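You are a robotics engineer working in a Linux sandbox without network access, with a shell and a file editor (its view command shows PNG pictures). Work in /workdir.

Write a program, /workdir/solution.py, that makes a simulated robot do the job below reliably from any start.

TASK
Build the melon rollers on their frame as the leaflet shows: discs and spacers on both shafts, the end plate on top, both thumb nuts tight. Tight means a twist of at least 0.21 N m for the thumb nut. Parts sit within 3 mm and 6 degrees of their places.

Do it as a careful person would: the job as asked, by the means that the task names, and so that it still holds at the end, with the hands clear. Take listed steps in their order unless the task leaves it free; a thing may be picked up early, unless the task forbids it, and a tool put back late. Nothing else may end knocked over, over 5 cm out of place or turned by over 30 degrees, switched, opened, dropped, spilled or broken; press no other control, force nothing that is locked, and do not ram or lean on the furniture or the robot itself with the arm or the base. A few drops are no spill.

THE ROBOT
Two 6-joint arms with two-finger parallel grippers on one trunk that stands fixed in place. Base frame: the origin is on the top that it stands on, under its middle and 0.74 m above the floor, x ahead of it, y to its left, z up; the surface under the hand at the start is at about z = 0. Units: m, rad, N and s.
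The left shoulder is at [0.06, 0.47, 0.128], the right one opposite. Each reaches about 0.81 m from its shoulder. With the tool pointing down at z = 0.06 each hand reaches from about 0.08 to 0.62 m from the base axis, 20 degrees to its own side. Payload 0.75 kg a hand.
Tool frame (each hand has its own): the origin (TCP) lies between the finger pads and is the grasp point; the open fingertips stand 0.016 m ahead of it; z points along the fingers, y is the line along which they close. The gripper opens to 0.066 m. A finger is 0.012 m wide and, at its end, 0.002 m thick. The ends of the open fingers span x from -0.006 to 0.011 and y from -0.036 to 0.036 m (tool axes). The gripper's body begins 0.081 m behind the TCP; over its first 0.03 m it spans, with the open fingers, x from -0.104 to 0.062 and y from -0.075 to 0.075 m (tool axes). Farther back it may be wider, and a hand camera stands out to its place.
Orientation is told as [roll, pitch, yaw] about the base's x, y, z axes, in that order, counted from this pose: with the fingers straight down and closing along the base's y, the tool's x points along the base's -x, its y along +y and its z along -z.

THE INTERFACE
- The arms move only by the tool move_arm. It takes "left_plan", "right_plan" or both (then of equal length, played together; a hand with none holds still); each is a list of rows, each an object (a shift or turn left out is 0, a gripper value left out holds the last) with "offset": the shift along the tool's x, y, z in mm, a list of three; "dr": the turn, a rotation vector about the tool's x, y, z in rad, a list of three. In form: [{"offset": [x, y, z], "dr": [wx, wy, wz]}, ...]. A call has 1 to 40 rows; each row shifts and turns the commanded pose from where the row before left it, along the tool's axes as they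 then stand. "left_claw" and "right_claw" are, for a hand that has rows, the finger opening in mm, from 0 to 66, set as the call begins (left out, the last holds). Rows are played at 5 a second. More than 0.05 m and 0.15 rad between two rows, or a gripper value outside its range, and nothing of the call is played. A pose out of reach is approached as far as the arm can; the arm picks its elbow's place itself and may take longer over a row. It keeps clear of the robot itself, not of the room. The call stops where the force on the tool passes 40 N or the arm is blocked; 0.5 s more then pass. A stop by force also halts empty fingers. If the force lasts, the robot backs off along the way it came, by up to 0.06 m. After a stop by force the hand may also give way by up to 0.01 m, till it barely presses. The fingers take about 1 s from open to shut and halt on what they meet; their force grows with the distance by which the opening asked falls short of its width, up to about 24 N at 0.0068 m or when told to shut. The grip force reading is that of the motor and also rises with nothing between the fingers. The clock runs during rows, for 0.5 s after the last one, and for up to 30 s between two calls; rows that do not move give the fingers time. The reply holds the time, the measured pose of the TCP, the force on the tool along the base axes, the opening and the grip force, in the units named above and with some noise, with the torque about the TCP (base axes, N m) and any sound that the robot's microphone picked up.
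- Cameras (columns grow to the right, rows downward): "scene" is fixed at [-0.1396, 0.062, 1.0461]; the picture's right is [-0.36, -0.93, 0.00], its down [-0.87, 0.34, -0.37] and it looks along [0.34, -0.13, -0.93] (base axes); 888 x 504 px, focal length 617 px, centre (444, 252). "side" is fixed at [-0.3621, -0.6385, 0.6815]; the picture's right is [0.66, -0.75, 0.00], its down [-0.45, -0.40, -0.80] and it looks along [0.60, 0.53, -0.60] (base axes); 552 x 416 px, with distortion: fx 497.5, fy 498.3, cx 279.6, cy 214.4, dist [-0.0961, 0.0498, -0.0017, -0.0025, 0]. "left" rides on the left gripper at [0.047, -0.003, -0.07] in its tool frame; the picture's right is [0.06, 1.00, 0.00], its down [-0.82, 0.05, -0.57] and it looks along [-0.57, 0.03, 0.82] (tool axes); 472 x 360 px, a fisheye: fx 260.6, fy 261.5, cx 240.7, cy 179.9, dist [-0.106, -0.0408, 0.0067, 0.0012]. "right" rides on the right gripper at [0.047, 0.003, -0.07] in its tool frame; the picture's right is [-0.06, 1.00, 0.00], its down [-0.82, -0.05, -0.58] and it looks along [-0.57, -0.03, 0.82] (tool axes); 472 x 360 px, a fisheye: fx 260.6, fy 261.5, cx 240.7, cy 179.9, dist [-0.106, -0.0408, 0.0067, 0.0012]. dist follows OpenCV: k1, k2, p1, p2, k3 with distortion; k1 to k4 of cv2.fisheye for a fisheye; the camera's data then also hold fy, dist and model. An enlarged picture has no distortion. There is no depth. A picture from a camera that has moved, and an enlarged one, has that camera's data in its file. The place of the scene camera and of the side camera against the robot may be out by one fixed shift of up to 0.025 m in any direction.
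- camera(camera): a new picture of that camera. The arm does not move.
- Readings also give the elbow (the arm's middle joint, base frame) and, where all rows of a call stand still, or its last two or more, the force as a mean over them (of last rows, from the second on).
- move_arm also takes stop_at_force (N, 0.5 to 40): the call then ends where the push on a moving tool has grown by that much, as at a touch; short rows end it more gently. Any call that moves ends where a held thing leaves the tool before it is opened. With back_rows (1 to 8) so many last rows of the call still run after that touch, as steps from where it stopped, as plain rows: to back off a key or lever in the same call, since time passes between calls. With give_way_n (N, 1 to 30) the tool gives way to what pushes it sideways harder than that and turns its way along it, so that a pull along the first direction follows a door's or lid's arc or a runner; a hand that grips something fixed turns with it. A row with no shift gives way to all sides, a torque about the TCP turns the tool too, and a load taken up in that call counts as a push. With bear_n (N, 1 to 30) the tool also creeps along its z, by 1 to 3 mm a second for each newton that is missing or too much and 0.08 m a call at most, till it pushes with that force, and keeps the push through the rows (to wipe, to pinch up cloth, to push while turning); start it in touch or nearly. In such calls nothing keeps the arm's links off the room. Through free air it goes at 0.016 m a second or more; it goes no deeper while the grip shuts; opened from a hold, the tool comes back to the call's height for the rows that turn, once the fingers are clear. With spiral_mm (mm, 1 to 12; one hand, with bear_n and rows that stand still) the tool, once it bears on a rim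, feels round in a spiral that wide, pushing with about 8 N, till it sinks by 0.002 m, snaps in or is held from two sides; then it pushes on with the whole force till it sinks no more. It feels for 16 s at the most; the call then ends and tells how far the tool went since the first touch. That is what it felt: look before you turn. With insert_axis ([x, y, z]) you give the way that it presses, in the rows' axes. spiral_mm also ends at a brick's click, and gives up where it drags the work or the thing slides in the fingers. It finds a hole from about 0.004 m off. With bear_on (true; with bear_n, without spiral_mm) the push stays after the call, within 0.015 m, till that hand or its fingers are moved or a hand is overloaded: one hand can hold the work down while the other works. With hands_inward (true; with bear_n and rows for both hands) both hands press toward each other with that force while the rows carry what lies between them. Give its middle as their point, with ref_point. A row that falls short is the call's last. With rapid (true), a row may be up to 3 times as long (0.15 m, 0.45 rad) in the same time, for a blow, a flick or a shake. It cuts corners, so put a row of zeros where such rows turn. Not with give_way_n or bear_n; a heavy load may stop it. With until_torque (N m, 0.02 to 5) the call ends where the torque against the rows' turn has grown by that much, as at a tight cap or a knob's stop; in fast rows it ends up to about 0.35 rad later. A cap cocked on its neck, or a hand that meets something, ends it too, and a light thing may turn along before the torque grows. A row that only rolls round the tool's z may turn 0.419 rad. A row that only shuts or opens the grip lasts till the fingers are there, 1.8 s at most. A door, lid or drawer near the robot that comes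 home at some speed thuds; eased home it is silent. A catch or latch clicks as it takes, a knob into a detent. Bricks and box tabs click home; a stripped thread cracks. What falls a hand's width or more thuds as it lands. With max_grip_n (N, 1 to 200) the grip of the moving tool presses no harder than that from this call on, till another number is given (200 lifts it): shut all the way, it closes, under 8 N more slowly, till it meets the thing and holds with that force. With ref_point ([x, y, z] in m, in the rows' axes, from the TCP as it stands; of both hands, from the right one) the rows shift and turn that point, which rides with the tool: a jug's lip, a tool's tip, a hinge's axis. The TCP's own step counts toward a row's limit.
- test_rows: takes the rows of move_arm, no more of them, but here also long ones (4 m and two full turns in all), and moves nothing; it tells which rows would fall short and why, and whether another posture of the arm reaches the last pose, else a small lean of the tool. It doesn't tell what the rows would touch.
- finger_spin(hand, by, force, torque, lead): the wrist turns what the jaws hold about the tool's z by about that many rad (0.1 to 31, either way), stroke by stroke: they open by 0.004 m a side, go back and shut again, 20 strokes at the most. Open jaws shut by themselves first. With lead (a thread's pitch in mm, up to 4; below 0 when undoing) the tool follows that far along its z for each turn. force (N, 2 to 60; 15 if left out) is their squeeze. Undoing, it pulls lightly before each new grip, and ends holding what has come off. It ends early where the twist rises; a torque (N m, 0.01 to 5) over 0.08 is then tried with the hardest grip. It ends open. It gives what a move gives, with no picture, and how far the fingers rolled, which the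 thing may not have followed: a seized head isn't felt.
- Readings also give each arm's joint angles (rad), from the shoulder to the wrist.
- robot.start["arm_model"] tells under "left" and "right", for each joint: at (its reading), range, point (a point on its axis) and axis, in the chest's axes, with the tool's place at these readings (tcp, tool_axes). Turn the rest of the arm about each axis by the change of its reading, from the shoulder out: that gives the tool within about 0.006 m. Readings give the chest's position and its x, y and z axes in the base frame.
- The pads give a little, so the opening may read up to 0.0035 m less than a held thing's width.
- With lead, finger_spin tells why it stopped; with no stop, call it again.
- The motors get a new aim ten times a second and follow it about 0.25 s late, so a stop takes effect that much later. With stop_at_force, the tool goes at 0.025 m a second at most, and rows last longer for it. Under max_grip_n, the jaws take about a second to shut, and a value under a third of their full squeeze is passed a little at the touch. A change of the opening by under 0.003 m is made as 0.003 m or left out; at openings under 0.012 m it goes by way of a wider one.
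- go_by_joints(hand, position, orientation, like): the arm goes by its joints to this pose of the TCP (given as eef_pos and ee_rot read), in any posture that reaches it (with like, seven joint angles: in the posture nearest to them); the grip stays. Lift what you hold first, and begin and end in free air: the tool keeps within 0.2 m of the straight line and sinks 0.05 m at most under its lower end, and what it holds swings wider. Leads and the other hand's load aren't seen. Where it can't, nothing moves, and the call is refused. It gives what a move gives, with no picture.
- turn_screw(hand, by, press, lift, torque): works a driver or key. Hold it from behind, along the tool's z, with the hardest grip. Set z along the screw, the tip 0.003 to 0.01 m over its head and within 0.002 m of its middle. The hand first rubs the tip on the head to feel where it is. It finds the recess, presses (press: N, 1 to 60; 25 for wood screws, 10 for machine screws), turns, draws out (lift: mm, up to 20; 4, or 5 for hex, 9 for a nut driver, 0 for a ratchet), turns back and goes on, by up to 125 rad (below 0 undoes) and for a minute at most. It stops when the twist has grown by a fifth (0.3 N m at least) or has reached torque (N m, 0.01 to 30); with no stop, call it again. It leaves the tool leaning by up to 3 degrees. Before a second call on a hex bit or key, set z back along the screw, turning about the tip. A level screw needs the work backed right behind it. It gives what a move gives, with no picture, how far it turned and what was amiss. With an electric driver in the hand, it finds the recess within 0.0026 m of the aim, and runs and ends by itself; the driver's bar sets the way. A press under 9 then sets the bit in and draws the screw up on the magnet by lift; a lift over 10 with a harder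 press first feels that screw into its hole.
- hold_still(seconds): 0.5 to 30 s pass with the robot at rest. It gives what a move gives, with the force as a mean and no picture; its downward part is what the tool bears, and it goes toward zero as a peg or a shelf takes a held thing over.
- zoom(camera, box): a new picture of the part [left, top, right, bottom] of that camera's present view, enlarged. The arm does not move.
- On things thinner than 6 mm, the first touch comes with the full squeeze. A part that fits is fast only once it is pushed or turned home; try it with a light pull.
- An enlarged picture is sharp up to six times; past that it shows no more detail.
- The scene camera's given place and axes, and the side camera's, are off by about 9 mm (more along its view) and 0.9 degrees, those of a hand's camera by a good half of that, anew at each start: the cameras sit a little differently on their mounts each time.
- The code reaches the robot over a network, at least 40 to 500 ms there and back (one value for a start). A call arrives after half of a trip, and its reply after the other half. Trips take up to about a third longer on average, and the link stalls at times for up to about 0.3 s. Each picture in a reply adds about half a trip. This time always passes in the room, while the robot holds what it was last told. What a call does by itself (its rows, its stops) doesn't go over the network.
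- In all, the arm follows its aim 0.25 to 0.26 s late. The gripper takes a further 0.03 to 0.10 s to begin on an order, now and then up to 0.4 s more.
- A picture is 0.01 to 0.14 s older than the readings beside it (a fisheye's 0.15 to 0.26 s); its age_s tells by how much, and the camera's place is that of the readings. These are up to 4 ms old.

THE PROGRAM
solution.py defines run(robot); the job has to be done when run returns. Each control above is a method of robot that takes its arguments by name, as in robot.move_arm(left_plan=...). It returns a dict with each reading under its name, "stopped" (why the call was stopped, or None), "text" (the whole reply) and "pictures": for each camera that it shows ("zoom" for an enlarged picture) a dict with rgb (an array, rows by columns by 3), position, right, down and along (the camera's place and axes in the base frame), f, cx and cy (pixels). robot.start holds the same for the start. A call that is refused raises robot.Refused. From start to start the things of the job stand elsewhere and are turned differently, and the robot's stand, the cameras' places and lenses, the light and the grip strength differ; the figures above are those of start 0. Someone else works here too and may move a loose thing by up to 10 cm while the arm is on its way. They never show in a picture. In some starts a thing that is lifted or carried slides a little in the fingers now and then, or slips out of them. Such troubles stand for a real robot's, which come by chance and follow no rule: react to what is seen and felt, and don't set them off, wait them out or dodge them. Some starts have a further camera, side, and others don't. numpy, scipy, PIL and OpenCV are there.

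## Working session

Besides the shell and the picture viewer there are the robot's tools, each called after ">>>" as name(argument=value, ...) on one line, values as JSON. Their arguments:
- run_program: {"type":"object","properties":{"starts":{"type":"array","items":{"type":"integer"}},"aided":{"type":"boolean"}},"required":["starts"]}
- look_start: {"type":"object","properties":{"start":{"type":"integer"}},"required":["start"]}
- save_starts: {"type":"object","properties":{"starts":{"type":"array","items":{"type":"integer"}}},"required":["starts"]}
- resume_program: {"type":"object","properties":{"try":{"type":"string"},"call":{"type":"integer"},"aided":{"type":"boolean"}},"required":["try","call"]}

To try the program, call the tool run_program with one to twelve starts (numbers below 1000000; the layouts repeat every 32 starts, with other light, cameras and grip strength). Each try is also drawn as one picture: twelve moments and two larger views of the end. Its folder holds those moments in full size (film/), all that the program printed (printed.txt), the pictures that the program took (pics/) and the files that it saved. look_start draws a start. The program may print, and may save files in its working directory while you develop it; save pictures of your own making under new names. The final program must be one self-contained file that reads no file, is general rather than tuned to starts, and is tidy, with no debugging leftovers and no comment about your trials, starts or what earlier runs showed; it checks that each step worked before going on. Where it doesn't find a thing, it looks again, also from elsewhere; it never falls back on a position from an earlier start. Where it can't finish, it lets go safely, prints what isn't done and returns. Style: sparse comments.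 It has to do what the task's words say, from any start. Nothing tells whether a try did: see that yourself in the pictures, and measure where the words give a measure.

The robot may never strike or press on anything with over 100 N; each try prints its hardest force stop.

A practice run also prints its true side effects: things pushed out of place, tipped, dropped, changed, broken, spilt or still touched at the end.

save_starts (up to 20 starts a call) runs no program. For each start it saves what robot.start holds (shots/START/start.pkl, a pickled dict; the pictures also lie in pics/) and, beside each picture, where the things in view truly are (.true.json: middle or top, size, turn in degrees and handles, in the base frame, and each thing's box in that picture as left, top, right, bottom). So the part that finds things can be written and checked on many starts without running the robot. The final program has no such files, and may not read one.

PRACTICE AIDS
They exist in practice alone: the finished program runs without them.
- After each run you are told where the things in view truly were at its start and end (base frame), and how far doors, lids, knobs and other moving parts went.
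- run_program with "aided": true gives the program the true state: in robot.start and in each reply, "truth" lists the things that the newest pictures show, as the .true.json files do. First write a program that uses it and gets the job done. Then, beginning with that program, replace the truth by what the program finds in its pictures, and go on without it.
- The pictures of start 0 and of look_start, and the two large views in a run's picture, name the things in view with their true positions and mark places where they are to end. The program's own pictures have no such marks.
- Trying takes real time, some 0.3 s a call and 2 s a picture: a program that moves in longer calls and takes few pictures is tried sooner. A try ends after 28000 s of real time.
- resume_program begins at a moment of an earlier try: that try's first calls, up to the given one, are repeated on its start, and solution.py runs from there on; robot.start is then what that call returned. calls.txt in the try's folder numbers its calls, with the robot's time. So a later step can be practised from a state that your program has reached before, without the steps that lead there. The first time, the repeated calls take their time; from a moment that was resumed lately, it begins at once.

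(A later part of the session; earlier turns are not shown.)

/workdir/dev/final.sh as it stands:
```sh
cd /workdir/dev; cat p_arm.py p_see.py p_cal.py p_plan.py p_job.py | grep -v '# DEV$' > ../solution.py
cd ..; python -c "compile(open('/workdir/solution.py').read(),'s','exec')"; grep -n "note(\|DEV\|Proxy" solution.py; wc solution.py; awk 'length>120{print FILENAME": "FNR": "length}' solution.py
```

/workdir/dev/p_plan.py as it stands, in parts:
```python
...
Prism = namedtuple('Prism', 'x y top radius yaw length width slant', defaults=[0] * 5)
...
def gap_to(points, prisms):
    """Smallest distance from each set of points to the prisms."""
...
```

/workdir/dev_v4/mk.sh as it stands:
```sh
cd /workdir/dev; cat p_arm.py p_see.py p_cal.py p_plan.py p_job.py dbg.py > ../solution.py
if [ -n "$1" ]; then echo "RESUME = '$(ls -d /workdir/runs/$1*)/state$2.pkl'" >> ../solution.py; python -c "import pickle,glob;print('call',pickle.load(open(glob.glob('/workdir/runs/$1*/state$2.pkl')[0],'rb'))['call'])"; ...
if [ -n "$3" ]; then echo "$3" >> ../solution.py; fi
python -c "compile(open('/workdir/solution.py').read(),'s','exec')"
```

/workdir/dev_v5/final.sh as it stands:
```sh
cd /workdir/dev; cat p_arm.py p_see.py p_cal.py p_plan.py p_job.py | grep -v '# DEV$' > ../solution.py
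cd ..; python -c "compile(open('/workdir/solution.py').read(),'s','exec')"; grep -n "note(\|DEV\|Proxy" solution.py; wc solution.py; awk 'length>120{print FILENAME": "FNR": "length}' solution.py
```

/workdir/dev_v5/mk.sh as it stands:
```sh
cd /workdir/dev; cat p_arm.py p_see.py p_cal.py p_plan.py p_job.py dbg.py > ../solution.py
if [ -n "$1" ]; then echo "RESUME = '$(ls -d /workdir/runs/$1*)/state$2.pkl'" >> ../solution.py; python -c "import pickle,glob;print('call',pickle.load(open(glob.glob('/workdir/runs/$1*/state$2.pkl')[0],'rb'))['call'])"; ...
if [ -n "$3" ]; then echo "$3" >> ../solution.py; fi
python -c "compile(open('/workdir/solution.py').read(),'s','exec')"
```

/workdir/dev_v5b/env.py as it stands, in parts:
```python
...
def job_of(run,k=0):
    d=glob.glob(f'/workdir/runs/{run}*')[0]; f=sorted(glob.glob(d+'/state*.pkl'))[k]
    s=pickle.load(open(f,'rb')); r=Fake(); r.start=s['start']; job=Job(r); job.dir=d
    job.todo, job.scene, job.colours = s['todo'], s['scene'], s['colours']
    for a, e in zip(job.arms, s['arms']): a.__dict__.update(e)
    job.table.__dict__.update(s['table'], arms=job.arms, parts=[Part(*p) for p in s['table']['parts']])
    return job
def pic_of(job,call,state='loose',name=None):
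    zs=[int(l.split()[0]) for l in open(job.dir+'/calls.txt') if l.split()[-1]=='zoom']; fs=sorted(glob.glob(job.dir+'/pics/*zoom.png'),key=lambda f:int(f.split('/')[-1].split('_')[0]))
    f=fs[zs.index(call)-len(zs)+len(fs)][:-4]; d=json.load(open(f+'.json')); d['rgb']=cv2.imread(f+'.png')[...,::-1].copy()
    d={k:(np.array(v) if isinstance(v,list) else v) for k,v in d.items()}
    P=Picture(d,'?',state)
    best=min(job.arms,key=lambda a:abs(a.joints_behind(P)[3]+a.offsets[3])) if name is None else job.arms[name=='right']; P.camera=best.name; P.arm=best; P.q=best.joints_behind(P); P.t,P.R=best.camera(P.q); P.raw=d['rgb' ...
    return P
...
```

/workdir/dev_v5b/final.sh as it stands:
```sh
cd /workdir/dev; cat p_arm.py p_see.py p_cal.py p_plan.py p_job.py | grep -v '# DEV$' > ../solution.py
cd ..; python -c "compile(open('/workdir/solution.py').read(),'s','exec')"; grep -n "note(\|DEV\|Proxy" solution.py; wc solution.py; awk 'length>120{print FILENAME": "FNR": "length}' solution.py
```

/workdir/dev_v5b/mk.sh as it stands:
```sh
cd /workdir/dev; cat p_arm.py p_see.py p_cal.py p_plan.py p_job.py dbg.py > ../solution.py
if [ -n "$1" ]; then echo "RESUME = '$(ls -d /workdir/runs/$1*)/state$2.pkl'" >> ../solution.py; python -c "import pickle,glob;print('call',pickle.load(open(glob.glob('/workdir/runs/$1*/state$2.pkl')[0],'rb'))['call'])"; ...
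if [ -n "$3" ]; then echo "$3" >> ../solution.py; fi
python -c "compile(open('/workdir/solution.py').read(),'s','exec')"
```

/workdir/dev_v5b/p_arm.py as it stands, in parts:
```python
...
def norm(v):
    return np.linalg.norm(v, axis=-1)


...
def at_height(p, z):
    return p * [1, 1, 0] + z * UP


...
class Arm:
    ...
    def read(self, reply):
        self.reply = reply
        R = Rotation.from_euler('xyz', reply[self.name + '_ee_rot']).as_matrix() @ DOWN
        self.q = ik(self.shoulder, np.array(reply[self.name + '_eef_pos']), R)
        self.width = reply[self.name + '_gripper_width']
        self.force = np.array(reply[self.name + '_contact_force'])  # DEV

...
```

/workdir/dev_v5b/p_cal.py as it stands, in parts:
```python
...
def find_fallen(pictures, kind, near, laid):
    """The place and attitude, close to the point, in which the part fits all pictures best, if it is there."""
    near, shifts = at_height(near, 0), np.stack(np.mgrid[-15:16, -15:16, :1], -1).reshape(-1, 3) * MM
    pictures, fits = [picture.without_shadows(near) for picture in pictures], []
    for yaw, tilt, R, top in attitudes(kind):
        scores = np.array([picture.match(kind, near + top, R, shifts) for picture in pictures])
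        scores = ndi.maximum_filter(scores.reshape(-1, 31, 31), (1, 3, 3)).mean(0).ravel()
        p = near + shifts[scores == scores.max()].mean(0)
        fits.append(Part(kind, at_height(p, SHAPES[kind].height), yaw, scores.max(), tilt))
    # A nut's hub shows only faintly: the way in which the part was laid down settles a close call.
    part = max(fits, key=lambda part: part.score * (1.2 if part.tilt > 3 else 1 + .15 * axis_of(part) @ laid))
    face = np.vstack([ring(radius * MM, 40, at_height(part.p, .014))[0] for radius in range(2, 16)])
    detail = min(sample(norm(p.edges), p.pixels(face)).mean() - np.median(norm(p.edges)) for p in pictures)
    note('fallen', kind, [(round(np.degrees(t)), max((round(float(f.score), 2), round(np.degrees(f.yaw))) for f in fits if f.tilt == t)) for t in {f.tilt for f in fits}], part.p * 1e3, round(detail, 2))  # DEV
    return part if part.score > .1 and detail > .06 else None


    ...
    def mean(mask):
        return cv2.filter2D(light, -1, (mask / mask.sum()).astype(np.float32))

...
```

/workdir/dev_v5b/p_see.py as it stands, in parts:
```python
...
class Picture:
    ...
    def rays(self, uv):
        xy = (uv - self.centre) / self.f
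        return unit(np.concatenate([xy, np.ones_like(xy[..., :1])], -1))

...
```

```bash
cd /workdir && cat > tmp/t48.py <<'E'
exec(open('/workdir/dev/env.py').read())
job=job_of('044_start21028',15); job.dir='/workdir/runs/043_start21028'; t=job.table; t.jig=Prism(*t.jig)
zs=[int(l.split()[0]) for l in open(job.dir+'/calls.txt') if l.split()[-1]=='zoom']
for calls in ((667,670,673),(676,679,682),(685,688,691),(696,699,702),(786,791,794),(797,800,803),(807,811,814)):
    best=None
    for name in ('left','right'):
        ps=[pic_of(job,c,name=name) for c in calls]
        e=max(abs(P.q[3]+P.arm.offsets[3])+norm(P.t-P.told[0])*10 for P in ps)
        if best is None or e<best[0]: best=e,ps
    ps=best[1]
    c=[P.t+(P.R@P.rays(np.array(P.rgb.shape[1::-1])/2.))*(.014-P.t[2])/(P.R@P.rays(np.array(P.rgb.shape[1::-1])/2.))[2] for P in ps]
    p=np.mean(c,0); print(calls,p*1e3,end=' ')
    part=find_fallen(ps,'thumb nut',p,np.zeros(3))
    if part: print('   ACCEPTED',part, gap_to(at_height(part.p,0)[None],[t.jig]))
E
python tmp/t48.py 2>&1 | sed 's/np.float64//g' | cut -c1-260; grep -h " fallen " runs/0[23][0-9]_*/log.txt | sed 's/np.float64//g' | cut -c1-170 | tail -42
```

```text
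(667, 670, 673) [ 136.82 -156.46   14.  ] fallen thumb nut [(0, (0.01, 0)), (90, (0.01, 348)), (41, (0.01, 348)), (180, (0.01, 0))] [ 124.32 -161.96   17.  ] 0.01
(676, 679, 682) [110.93 -26.47  14.  ] fallen thumb nut [(0, (0.03, 0)), (90, (0.03, 276)), (41, (0.05, 240)), (180, (0.01, 0))] [125.43 -33.97  17.  ] -0.0
(685, 688, 691) [234.51 -70.23  14.  ] fallen thumb nut [(0, (0.05, 0)), (90, (0.06, 180)), (41, (0.06, 276)), (180, (0.02, 0))] [224.51 -84.73  17.  ] 0.03
(696, 699, 702) [ 34.56 -71.17  14.  ] fallen thumb nut [(0, (0.03, 0)), (90, (0.05, 300)), (41, (0.04, 204)), (180, (0.02, 0))] [ 23.06 -57.17  17.  ] 0.01
(786, 791, 794) [ 18.82 -70.09  14.  ] fallen thumb nut [(0, (0.03, 0)), (90, (0.05, 288)), (41, (0.05, 96)), (180, (0.03, 0))] [ 26.32 -56.09  17.  ] 0.02
(797, 800, 803) [114.85 -26.82  14.  ] fallen thumb nut [(0, (0.03, 0)), (90, (0.04, 264)), (41, (0.06, 240)), (180, (0.02, 0))] [129.35 -32.82  17.  ] -0.0
(807, 811, 814) [232.71  76.08  14.  ] fallen thumb nut [(0, (0.09, 0)), (90, (0.19, 180)), (41, (0.09, 276)), (180, (0.08, 0))] [224.21  73.08  17.  ] 0.07
   ACCEPTED Part(kind='thumb nut', p=array([0.22, 0.07, 0.02]), yaw=(3.141592653589793), score=(0.18844997635878694), tilt=(1.5707963267948966)) 0.0042147934
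708 fallen thumb nut [(0, (0.05, 0)), (90, (0.15, 348)), (41, (0.08, 348)), (180, (0.05, 0))] [ 339. -100.   17.]
719 fallen thumb nut [(0, (0.1, 0)), (90, (0.16, 96)), (41, (0.12, 156)), (180, (0.08, 0))] [661. 165.  17.]
708 fallen thumb nut [(0, (0.06, 0)), (90, (0.16, 348)), (41, (0.09, 348)), (180, (0.07, 0))] [338.5 -99.   17. ] 0.16
745 fallen thumb nut [(0, (0.08, 0)), (90, (0.14, 48)), (41, (0.09, 288)), (180, (0.08, 0))] [407.5 -63.5  17. ] 0.18
785 fallen thumb nut [(0, (0.07, 0)), (90, (0.13, 96)), (41, (0.09, 12)), (180, (0.07, 0))] [373.  -19.5  17. ] 0.14
829 fallen thumb nut [(0, (0.18, 0)), (90, (0.06, 276)), (41, (0.11, 276)), (180, (0.1, 0))] [341.1 -92.4  17. ] 0.11
875 fallen thumb nut [(0, (0.06, 0)), (90, (0.16, 264)), (41, (0.09, 180)), (180, (0.06, 0))] [356. -59.  17.] 0.11
921 fallen thumb nut [(0, (0.13, 0)), (90, (0.06, 216)), (41, (0.09, 300)), (180, (0.14, 0))] [341.3 -95.7  17. ] 0.12
962 fallen thumb nut [(0, (0.12, 0)), (90, (0.22, 84)), (41, (0.14, 72)), (180, (0.11, 0))] [361.  22.  17.] 0.36
1006 fallen thumb nut [(0, (0.18, 0)), (90, (0.05, 348)), (41, (0.11, 288)), (180, (0.1, 0))] [339.1 -94.7  17. ] 0.11
938 fallen thumb nut [(0, (0.49, 0)), (90, (0.17, 72)), (41, (0.31, 216)), (180, (0.29, 0))] [435.5 -73.8  17. ] 0.26
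721 fallen thumb nut [(0, (0.2, 0)), (90, (0.09, 288)), (41, (0.14, 276)), (180, (0.24, 0))] [ 416.9 -426.5   17. ] 0.16
761 fallen thumb nut [(0, (0.06, 0)), (90, (0.14, 264)), (41, (0.09, 168)), (180, (0.07, 0))] [361.  -17.5  17. ] 0.13
807 fallen thumb nut [(0, (0.18, 0)), (90, (0.07, 300)), (41, (0.12, 348)), (180, (0.24, 0))] [ 339.1 -107.6   17. ] 0.15
852 fallen thumb nut [(0, (0.05, 0)), (90, (0.14, 84)), (41, (0.09, 168)), (180, (0.06, 0))] [359. -20.  17.] 0.13
896 fallen thumb nut [(0, (0.27, 0)), (90, (0.07, 264)), (41, (0.15, 288)), (180, (0.15, 0))] [341.6 -93.2  17. ] 0.1
772 fallen thumb nut [(0, (0.43, 0)), (90, (0.15, 264)), (41, (0.3, 348)), (180, (0.24, 0))] [167.3 -45.1  17. ] 0.16
812 fallen thumb nut [(0, (0.22, 0)), (90, (0.09, 180)), (41, (0.16, 264)), (180, (0.25, 0))] [329.5 337.5  17. ] 0.15
855 fallen thumb nut [(0, (0.12, 0)), (90, (0.27, 276)), (41, (0.12, 276)), (180, (0.1, 0))] [396. -66.  17.] 0.23
899 fallen thumb nut [(0, (0.54, 0)), (90, (0.17, 192)), (41, (0.33, 12)), (180, (0.28, 0))] [153.5  -3.9  17. ] 0.22
723 fallen thumb nut [(0, (0.21, 0)), (90, (0.1, 288)), (41, (0.14, 288)), (180, (0.25, 0))] [ 414.4 -409.3   17. ] 0.16
763 fallen thumb nut [(0, (0.08, 0)), (90, (0.18, 84)), (41, (0.1, 180)), (180, (0.07, 0))] [332. -13.  17.] 0.15
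805 fallen thumb nut [(0, (0.27, 0)), (90, (0.07, 264)), (41, (0.16, 288)), (180, (0.15, 0))] [340.6 -79.2  17. ] 0.12
```

```bash
cd /workdir && sed -i 's/detail > .06 else/detail > .08 else/' dev/p_cal.py && python - <<'E'
import glob,re,collections,numpy as np
C=collections.Counter(); Z=collections.defaultdict(list)
for d in sorted(glob.glob('/workdir/runs/03[345]_*')+glob.glob('/workdir/runs/044_*')):
    kind=None; cur=[]
    for l in open(d+'/log.txt'):
        w=l.split()
        if len(w)<2: continue
        if w[1]=='held': kind=w[2]; cur=[]
        if w[1]=='lower' and kind: cur.append(float(re.findall(r'-?\d+\.?\d*',l[l.index('['):])[2]))
        if w[1]=='down' and kind: cur.append(('d',float(re.findall(r'-?\d+\.?\d*',l[l.index('['):])[2])))
        if w[1]=='seated' and kind:
            n=len([c for c in cur if not isinstance(c,tuple)]); C[kind,n]+=1
            if kind=='end' and (n>1 or cur[0]>-8.5) or (kind not in('end','thumb') and (n>2 or max(cur[:2])>-7.5)): print(d[-12:],kind,cur)
            kind=None
print(C)
E
```

```text
/033_start10 large [-11.2, -2.0, -2.1, -2.0, -2.2, -11.7, ('d', -0.9)]
/033_start10 medium [-11.5, -2.1, -1.8, -2.0, -1.9, -8.7, ('d', 2.4)]
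/033_start10 end [-1.5, -1.3, -1.7, -1.8, -9.8, ('d', -0.9)]
/033_start11 large [-10.1, -6.8, ('d', -0.2)]
/033_start11 spacer [-7.4, 1.0, 0.6, 0.9, -12.2, ('d', -0.5)]
/033_start11 medium [-12.7, -0.5, -11.2, ('d', -1.7)]
/033_start12 large [-12.4, -5.8, -11.9, ('d', -1.8)]
/033_start12 medium [-12.8, -3.5, -8.7, ('d', 0.2)]
/033_start12 small [-11.2, -1.3, -11.1, ('d', -0.1)]
/033_start12 medium [-6.0, -8.9, -1.0, -0.9, -1.3, -1.1, -1.8, -9.8, ('d', -0.4)]
/033_start12 medium [-9.1, -0.9, -1.6, -0.8, -1.1, -9.8, ('d', 0.5)]
/033_start12 large [-12.0, 0.2, -1.2, 0.5, -8.1, ('d', 1.0)]
/033_start12 end [-7.8, ('d', 1.0)]
/033_start14 large [-8.8, -6.1, ('d', 1.2)]
/033_start14 medium [-9.7, -4.4, -5.4, -1.8, -2.6, -10.5, ('d', 0.4)]
/033_start14 spacer [-8.8, -0.7, -9.9, ('d', 2.1)]
/033_start14 small [-11.2, -2.7, -8.3, ('d', 0.7)]
/033_start15 small [-9.3, -0.1, -10.7, ('d', 0.6)]
/033_start15 small [-7.0, -9.5, ('d', -0.0)]
/033_start15 large [-11.9, 0.2, -0.7, -13.2, ('d', -1.5)]
/033_start15 large [-5.9, -12.6, -11.1, ('d', 1.3)]
/033_start15 end [-0.2, -0.3, -8.0, ('d', 0.4)]
/033_start16 large [-9.1, 0.0, -11.0, ('d', -1.1)]
/033_start16 medium [-7.0, 0.1, -9.9, ('d', 1.6)]
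/033_start16 small [-5.9, -9.2, -9.1, ('d', 2.4)]
/033_start16 spacer [-8.5, 2.0, 1.5, 1.3, -10.5, ('d', 0.7)]
/033_start16 small [-7.7, 1.3, 1.2, 0.5, -9.4, ('d', 1.4)]
/033_start16 medium [-8.2, -5.8, -1.0, 0.1, -9.9, ('d', 1.7)]
/033_start16 medium [-7.6, -0.7, -8.5, ('d', 0.1)]
/033_start16 large [-6.6, -8.5, ('d', -0.2)]
/033_start16 large [-9.9, -0.3, -11.2, ('d', 1.7)]
/033_start16 end [-6.9, ('d', 0.3)]
s/033_start7 large [-10.3, -2.3, -9.0, ('d', 0.7)]
s/033_start7 medium [-11.5, 0.5, -2.2, 0.6, -3.7, 0.4, -9.1, ('d', 0.5)]
s/033_start7 small [-7.1, -9.1, ('d', 1.0)]
s/033_start7 small [-10.3, -2.8, 0.3, 0.6, 0.3, -10.3, ('d', -0.4)]
s/033_start7 small [-5.6, -12.1, 0.1, -10.4, ('d', 1.3)]
s/033_start7 large [-10.1, -6.8, ('d', 1.4)]
s/033_start7 end [0.5, -7.5, ('d', 1.5)]
s/033_start9 large [-8.9, 0.0, -9.5, ('d', 1.0)]
s/033_start9 medium [-11.3, -7.3, ('d', 0.8)]
s/033_start9 spacer [-6.4, -9.3, ('d', 0.4)]
s/033_start9 small [-7.2, -7.9, ('d', 2.1)]
s/033_start9 end [-0.2, -6.3, ('d', 0.2)]
/034_start17 small [-7.2, -9.6, ('d', 2.6)]
/034_start18 medium [-5.9, -8.3, -10.2, ('d', -0.0)]
/034_start18 small [-8.4, -7.4, ('d', -1.3)]
/034_start18 end [2.0, -1.3, -8.9, ('d', 3.2)]
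/034_start20 small [-7.4, -11.0, ('d', -0.3)]
/034_start20 small [-8.4, -0.4, -9.4, ('d', 1.9)]
/034_start20 medium [-7.4, -9.7, ('d', -0.1)]
/034_start20 large [-9.9, 0.4, -9.5, ('d', 2.3)]
/034_start21 large [-8.0, -6.9, ('d', -0.1)]
/034_start21 large [-10.7, -0.8, -0.6, -9.3, ('d', -0.0)]
/034_start21 medium [-6.7, -10.1, ('d', -1.9)]
/034_start21 medium [-10.2, -0.4, -0.8, -0.5, -0.7, -0.7, -0.6, -9.9, ('d', -0.3)]
/034_start21 spacer [-9.1, -3.8, -11.2, ('d', -0.6)]
/034_start21 small [-11.1, -7.1, ('d', 4.2)]
/034_start21 medium [-4.1, -9.5, -3.0, -3.5, -8.4, ('d', -1.3)]
/034_start21 large [-8.7, -1.2, -0.6, -9.4, ('d', 2.4)]
/034_start21 large [-12.6, 0.0, 0.0, -0.1, -0.1, -11.7, ('d', -1.2)]
/034_start21 end [-7.8, ('d', 0.2)]
/034_start23 large [-9.5, -1.9, -1.4, -1.3, -1.5, -1.5, -1.4, -10.2, ('d', 0.5)]
/034_start23 small [-10.9, 1.3, -8.1, ('d', -1.4)]
/034_start23 small [-8.9, -1.2, -1.2, -3.3, -1.3, -11.6, ('d', 0.4)]
/034_start23 medium [-10.2, -1.3, -1.4, -1.3, -1.4, -3.8, -2.0, -9.2, ('d', 1.0)]
/034_start23 large [-11.8, -1.4, -2.5, -1.7, -8.6, ('d', 2.0)]
/034_start23 end [-7.1, ('d', -0.1)]
/034_start24 spacer [-7.7, -0.1, -9.3, ('d', 1.4)]
/034_start24 small [-6.8, -10.9, ('d', -1.3)]
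/034_start24 small [-7.4, -1.4, -0.6, -0.4, -10.1, ('d', 0.2)]
/034_start25 spacer [-10.9, 0.2, -0.4, -9.3, ('d', -0.3)]
/034_start25 large [-13.4, -2.8, -8.7, ('d', 1.4)]
/034_start26 spacer [-6.5, -11.5, ('d', -2.0)]
/034_start26 spacer [-8.5, 2.2, 2.0, 2.1, -8.2, ('d', 0.3)]
/034_start26 small [-11.4, -2.7, -7.2, ('d', -1.0)]
/034_start26 medium [-7.7, -0.4, -7.3, ('d', 1.0)]
/034_start26 end [0.3, -8.8, ('d', 0.3)]
/034_start28 medium [-11.3, -6.4, ('d', -2.2)]
/034_start28 medium [-7.0, -9.7, ('d', 0.3)]
/034_start28 medium [-10.2, -0.1, -0.8, -0.8, -8.4, ('d', 0.1)]
/034_start29 large [-8.4, -1.0, -0.6, -0.7, -0.7, -11.2, ('d', -1.6)]
/034_start29 medium [-15.2, -1.1, -12.7, ('d', -0.9)]
/034_start29 medium [-9.5, -1.0, -7.5, ('d', 1.4)]
/034_start29 large [-6.9, -9.7, ('d', 0.4)]
/034_start30 small [-7.7, -0.1, -10.8, ('d', 0.3)]
/034_start30 small [-10.0, -0.1, -10.1, ('d', 0.1)]
/034_start31 medium [-9.7, -3.8, -9.0, ('d', 1.9)]
/034_start31 small [-10.1, -4.9, -0.2, -7.2, ('d', 1.7)]
/034_start31 large [-10.8, -0.7, -3.8, -0.5, -0.7, -10.2, ('d', -1.7)]
/035_start64 small [-9.3, -1.8, -8.0, ('d', -0.6)]
/035_start64 spacer [-11.3, -1.3, -8.9, ('d', 1.4)]
/035_start64 medium [-11.8, -0.5, -12.3, ('d', -0.7)]
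/035_start64 large [-11.5, -2.7, -2.1, -2.2, -2.1, -10.3, ('d', 1.5)]
/035_start65 large [-10.7, -0.9, -0.8, -0.6, -0.7, -7.0, ('d', 0.1)]
/035_start65 medium [-10.4, -6.2, ('d', 0.9)]
/035_start65 spacer [-6.9, 0.8, -8.5, ('d', 1.7)]
/035_start65 medium [-12.9, -0.5, -0.7, -4.9, -0.5, -0.5, -0.5, -9.5, ('d', -0.1)]
/035_start65 large [-11.8, -0.9, -0.8, -0.8, -0.6, -7.0, ('d', 0.8)]
/035_start66 large [-9.0, -0.2, -11.1, ('d', -0.8)]
/035_start66 spacer [-11.6, -3.6, -9.5, ('d', 2.0)]
/035_start66 small [-6.8, -8.3, ('d', 2.1)]
/035_start66 medium [-9.6, -5.0, -0.4, -11.7, ('d', -1.7)]
/035_start66 medium [-8.6, -0.3, -0.2, -10.1, ('d', -0.6)]
/035_start66 large [-11.1, -0.5, -0.2, -0.5, -0.2, -0.4, -0.3, -9.9, ('d', 1.3)]
/035_start66 large [-7.4, -8.7, ('d', 0.6)]
/035_start66 end [-1.5, -10.2, ('d', -1.2)]
/035_start67 medium [-12.7, -6.8, ('d', 1.2)]
/035_start67 spacer [-8.4, -7.2, ('d', 1.4)]
/035_start68 small [-9.3, -7.3, ('d', 0.9)]
/035_start68 spacer [-10.3, -5.0, -12.2, ('d', -1.4)]
/035_start68 small [-8.3, -3.2, 0.3, 0.9, -8.9, ('d', 2.2)]
/035_start68 medium [-11.5, -3.0, -1.4, -0.3, -8.4, ('d', 1.3)]
/035_start68 end [-7.4, ('d', -0.7)]
/035_start69 medium [-10.5, 0.7, -10.3, ('d', -0.7)]
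/035_start69 spacer [-16.6, -7.4, ('d', -3.0)]
/035_start69 small [-14.5, -5.0, -9.1, ('d', 0.5)]
/035_start70 large [-13.9, -1.7, -6.8, ('d', 3.6)]
/035_start70 medium [-10.2, -3.6, -10.2, ('d', 0.7)]
/035_start70 small [-13.3, -7.1, ('d', 1.8)]
/035_start70 large [-9.9, -1.8, -2.1, -2.1, -2.0, -12.3, ('d', 1.6)]
/035_start72 medium [-11.0, 1.6, 1.8, 1.6, 1.6, -11.6, ('d', -0.4)]
/035_start72 large [-7.1, -12.4, ('d', -0.7)]
/035_start77 small [-6.8, -9.8, ('d', 1.0)]
/035_start77 large [-8.9, -1.5, -9.2, ('d', 0.8)]
/035_start83 large [-9.7, -6.1, ('d', -0.2)]
/035_start83 medium [-8.9, -0.2, -10.1, ('d', 0.3)]
/035_start83 medium [-7.1, -11.4, ('d', 0.8)]
/035_start83 small [-9.4, -0.8, -8.0, ('d', 2.6)]
/035_start83 medium [-6.4, -11.0, ('d', 1.3)]
/035_start86 large [-10.8, 0.5, -6.5, ('d', 1.8)]
/035_start86 large [-10.9, -0.5, -0.5, -0.5, -0.5, -8.3, ('d', 0.7)]
/035_start86 medium [-12.4, 0.8, 0.7, 0.8, -10.8, ('d', 0.3)]
/035_start86 small [-10.9, -0.3, -0.4, -0.5, -0.3, -10.5, ('d', 0.8)]
/035_start86 medium [-10.6, -0.3, -0.2, -0.2, -0.3, -9.8, ('d', 0.2)]
/035_start86 large [-9.1, -0.5, -0.2, -0.3, -0.1, -9.3, ('d', 1.4)]
/035_start91 medium [-7.0, -10.2, ('d', -0.8)]
/035_start91 small [-7.2, -7.8, ('d', -0.2)]
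/035_start91 spacer [-8.9, 1.6, 1.4, 1.5, -9.5, ('d', 0.5)]
4_start21028 large [-10.9, -3.1, -11.4, ('d', 0.4)]
4_start21028 small [-9.8, -2.6, -2.4, 0.4, 0.5, 0.2, 0.3, 0.5, -8.3, ('d', -1.4)]
4_start21028 spacer [-11.1, -0.5, -11.1, ('d', 2.0)]
4_start21028 small [-9.9, -1.6, -7.3, ('d', 0.1)]
4_start30024 large [-10.3, 1.2, -13.0, ('d', -0.6)]
4_start30024 spacer [-10.2, 2.0, -10.6, ('d', 0.5)]
4_start30024 small [-6.9, -4.0, -8.9, ('d', -0.0)]
4_start30024 medium [-9.8, 0.7, -0.2, -10.9, ('d', 0.1)]
4_start30024 medium [-7.1, -9.5, ('d', -0.5)]
4_start30024 large [-8.7, 1.2, 1.0, 1.2, 1.1, -9.7, ('d', 2.0)]
Counter({('small', 2): 113, ('medium', 2): 105, ('large', 2): 104, ('thumb', 2): 66, ('spacer', 2): 54, ('end', 1): 27, ('large', 3): 14, ('small', 3): 14, ('medium', 3): 13, ('large', 6): 11, ('spacer', 3): 9, ('medium', 6): 5, ('medium', 5): 5, ('spacer', 5): 4, ('medium', 8): 4, ('end', 2): 4, ('large', 4): 3, ('small', 5): 3, ('small', 6): 3, ('medium', 4): 3, ('large', 5): 2, ('end', 3): 2, ('thumb', 3): 2, ('small', 4): 2, ('large', 8): 2, ('end', 5): 1, ('medium', 7): 1, ('spacer', 4): 1, ('small', 9): 1})
```

```bash
cd /workdir && bash dev/final.sh && cp solution.py tmp/final_c.py && cp -r dev dev_v6 && bash dev/mk.sh
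```

```text
 1466  9196 71119 solution.py
```

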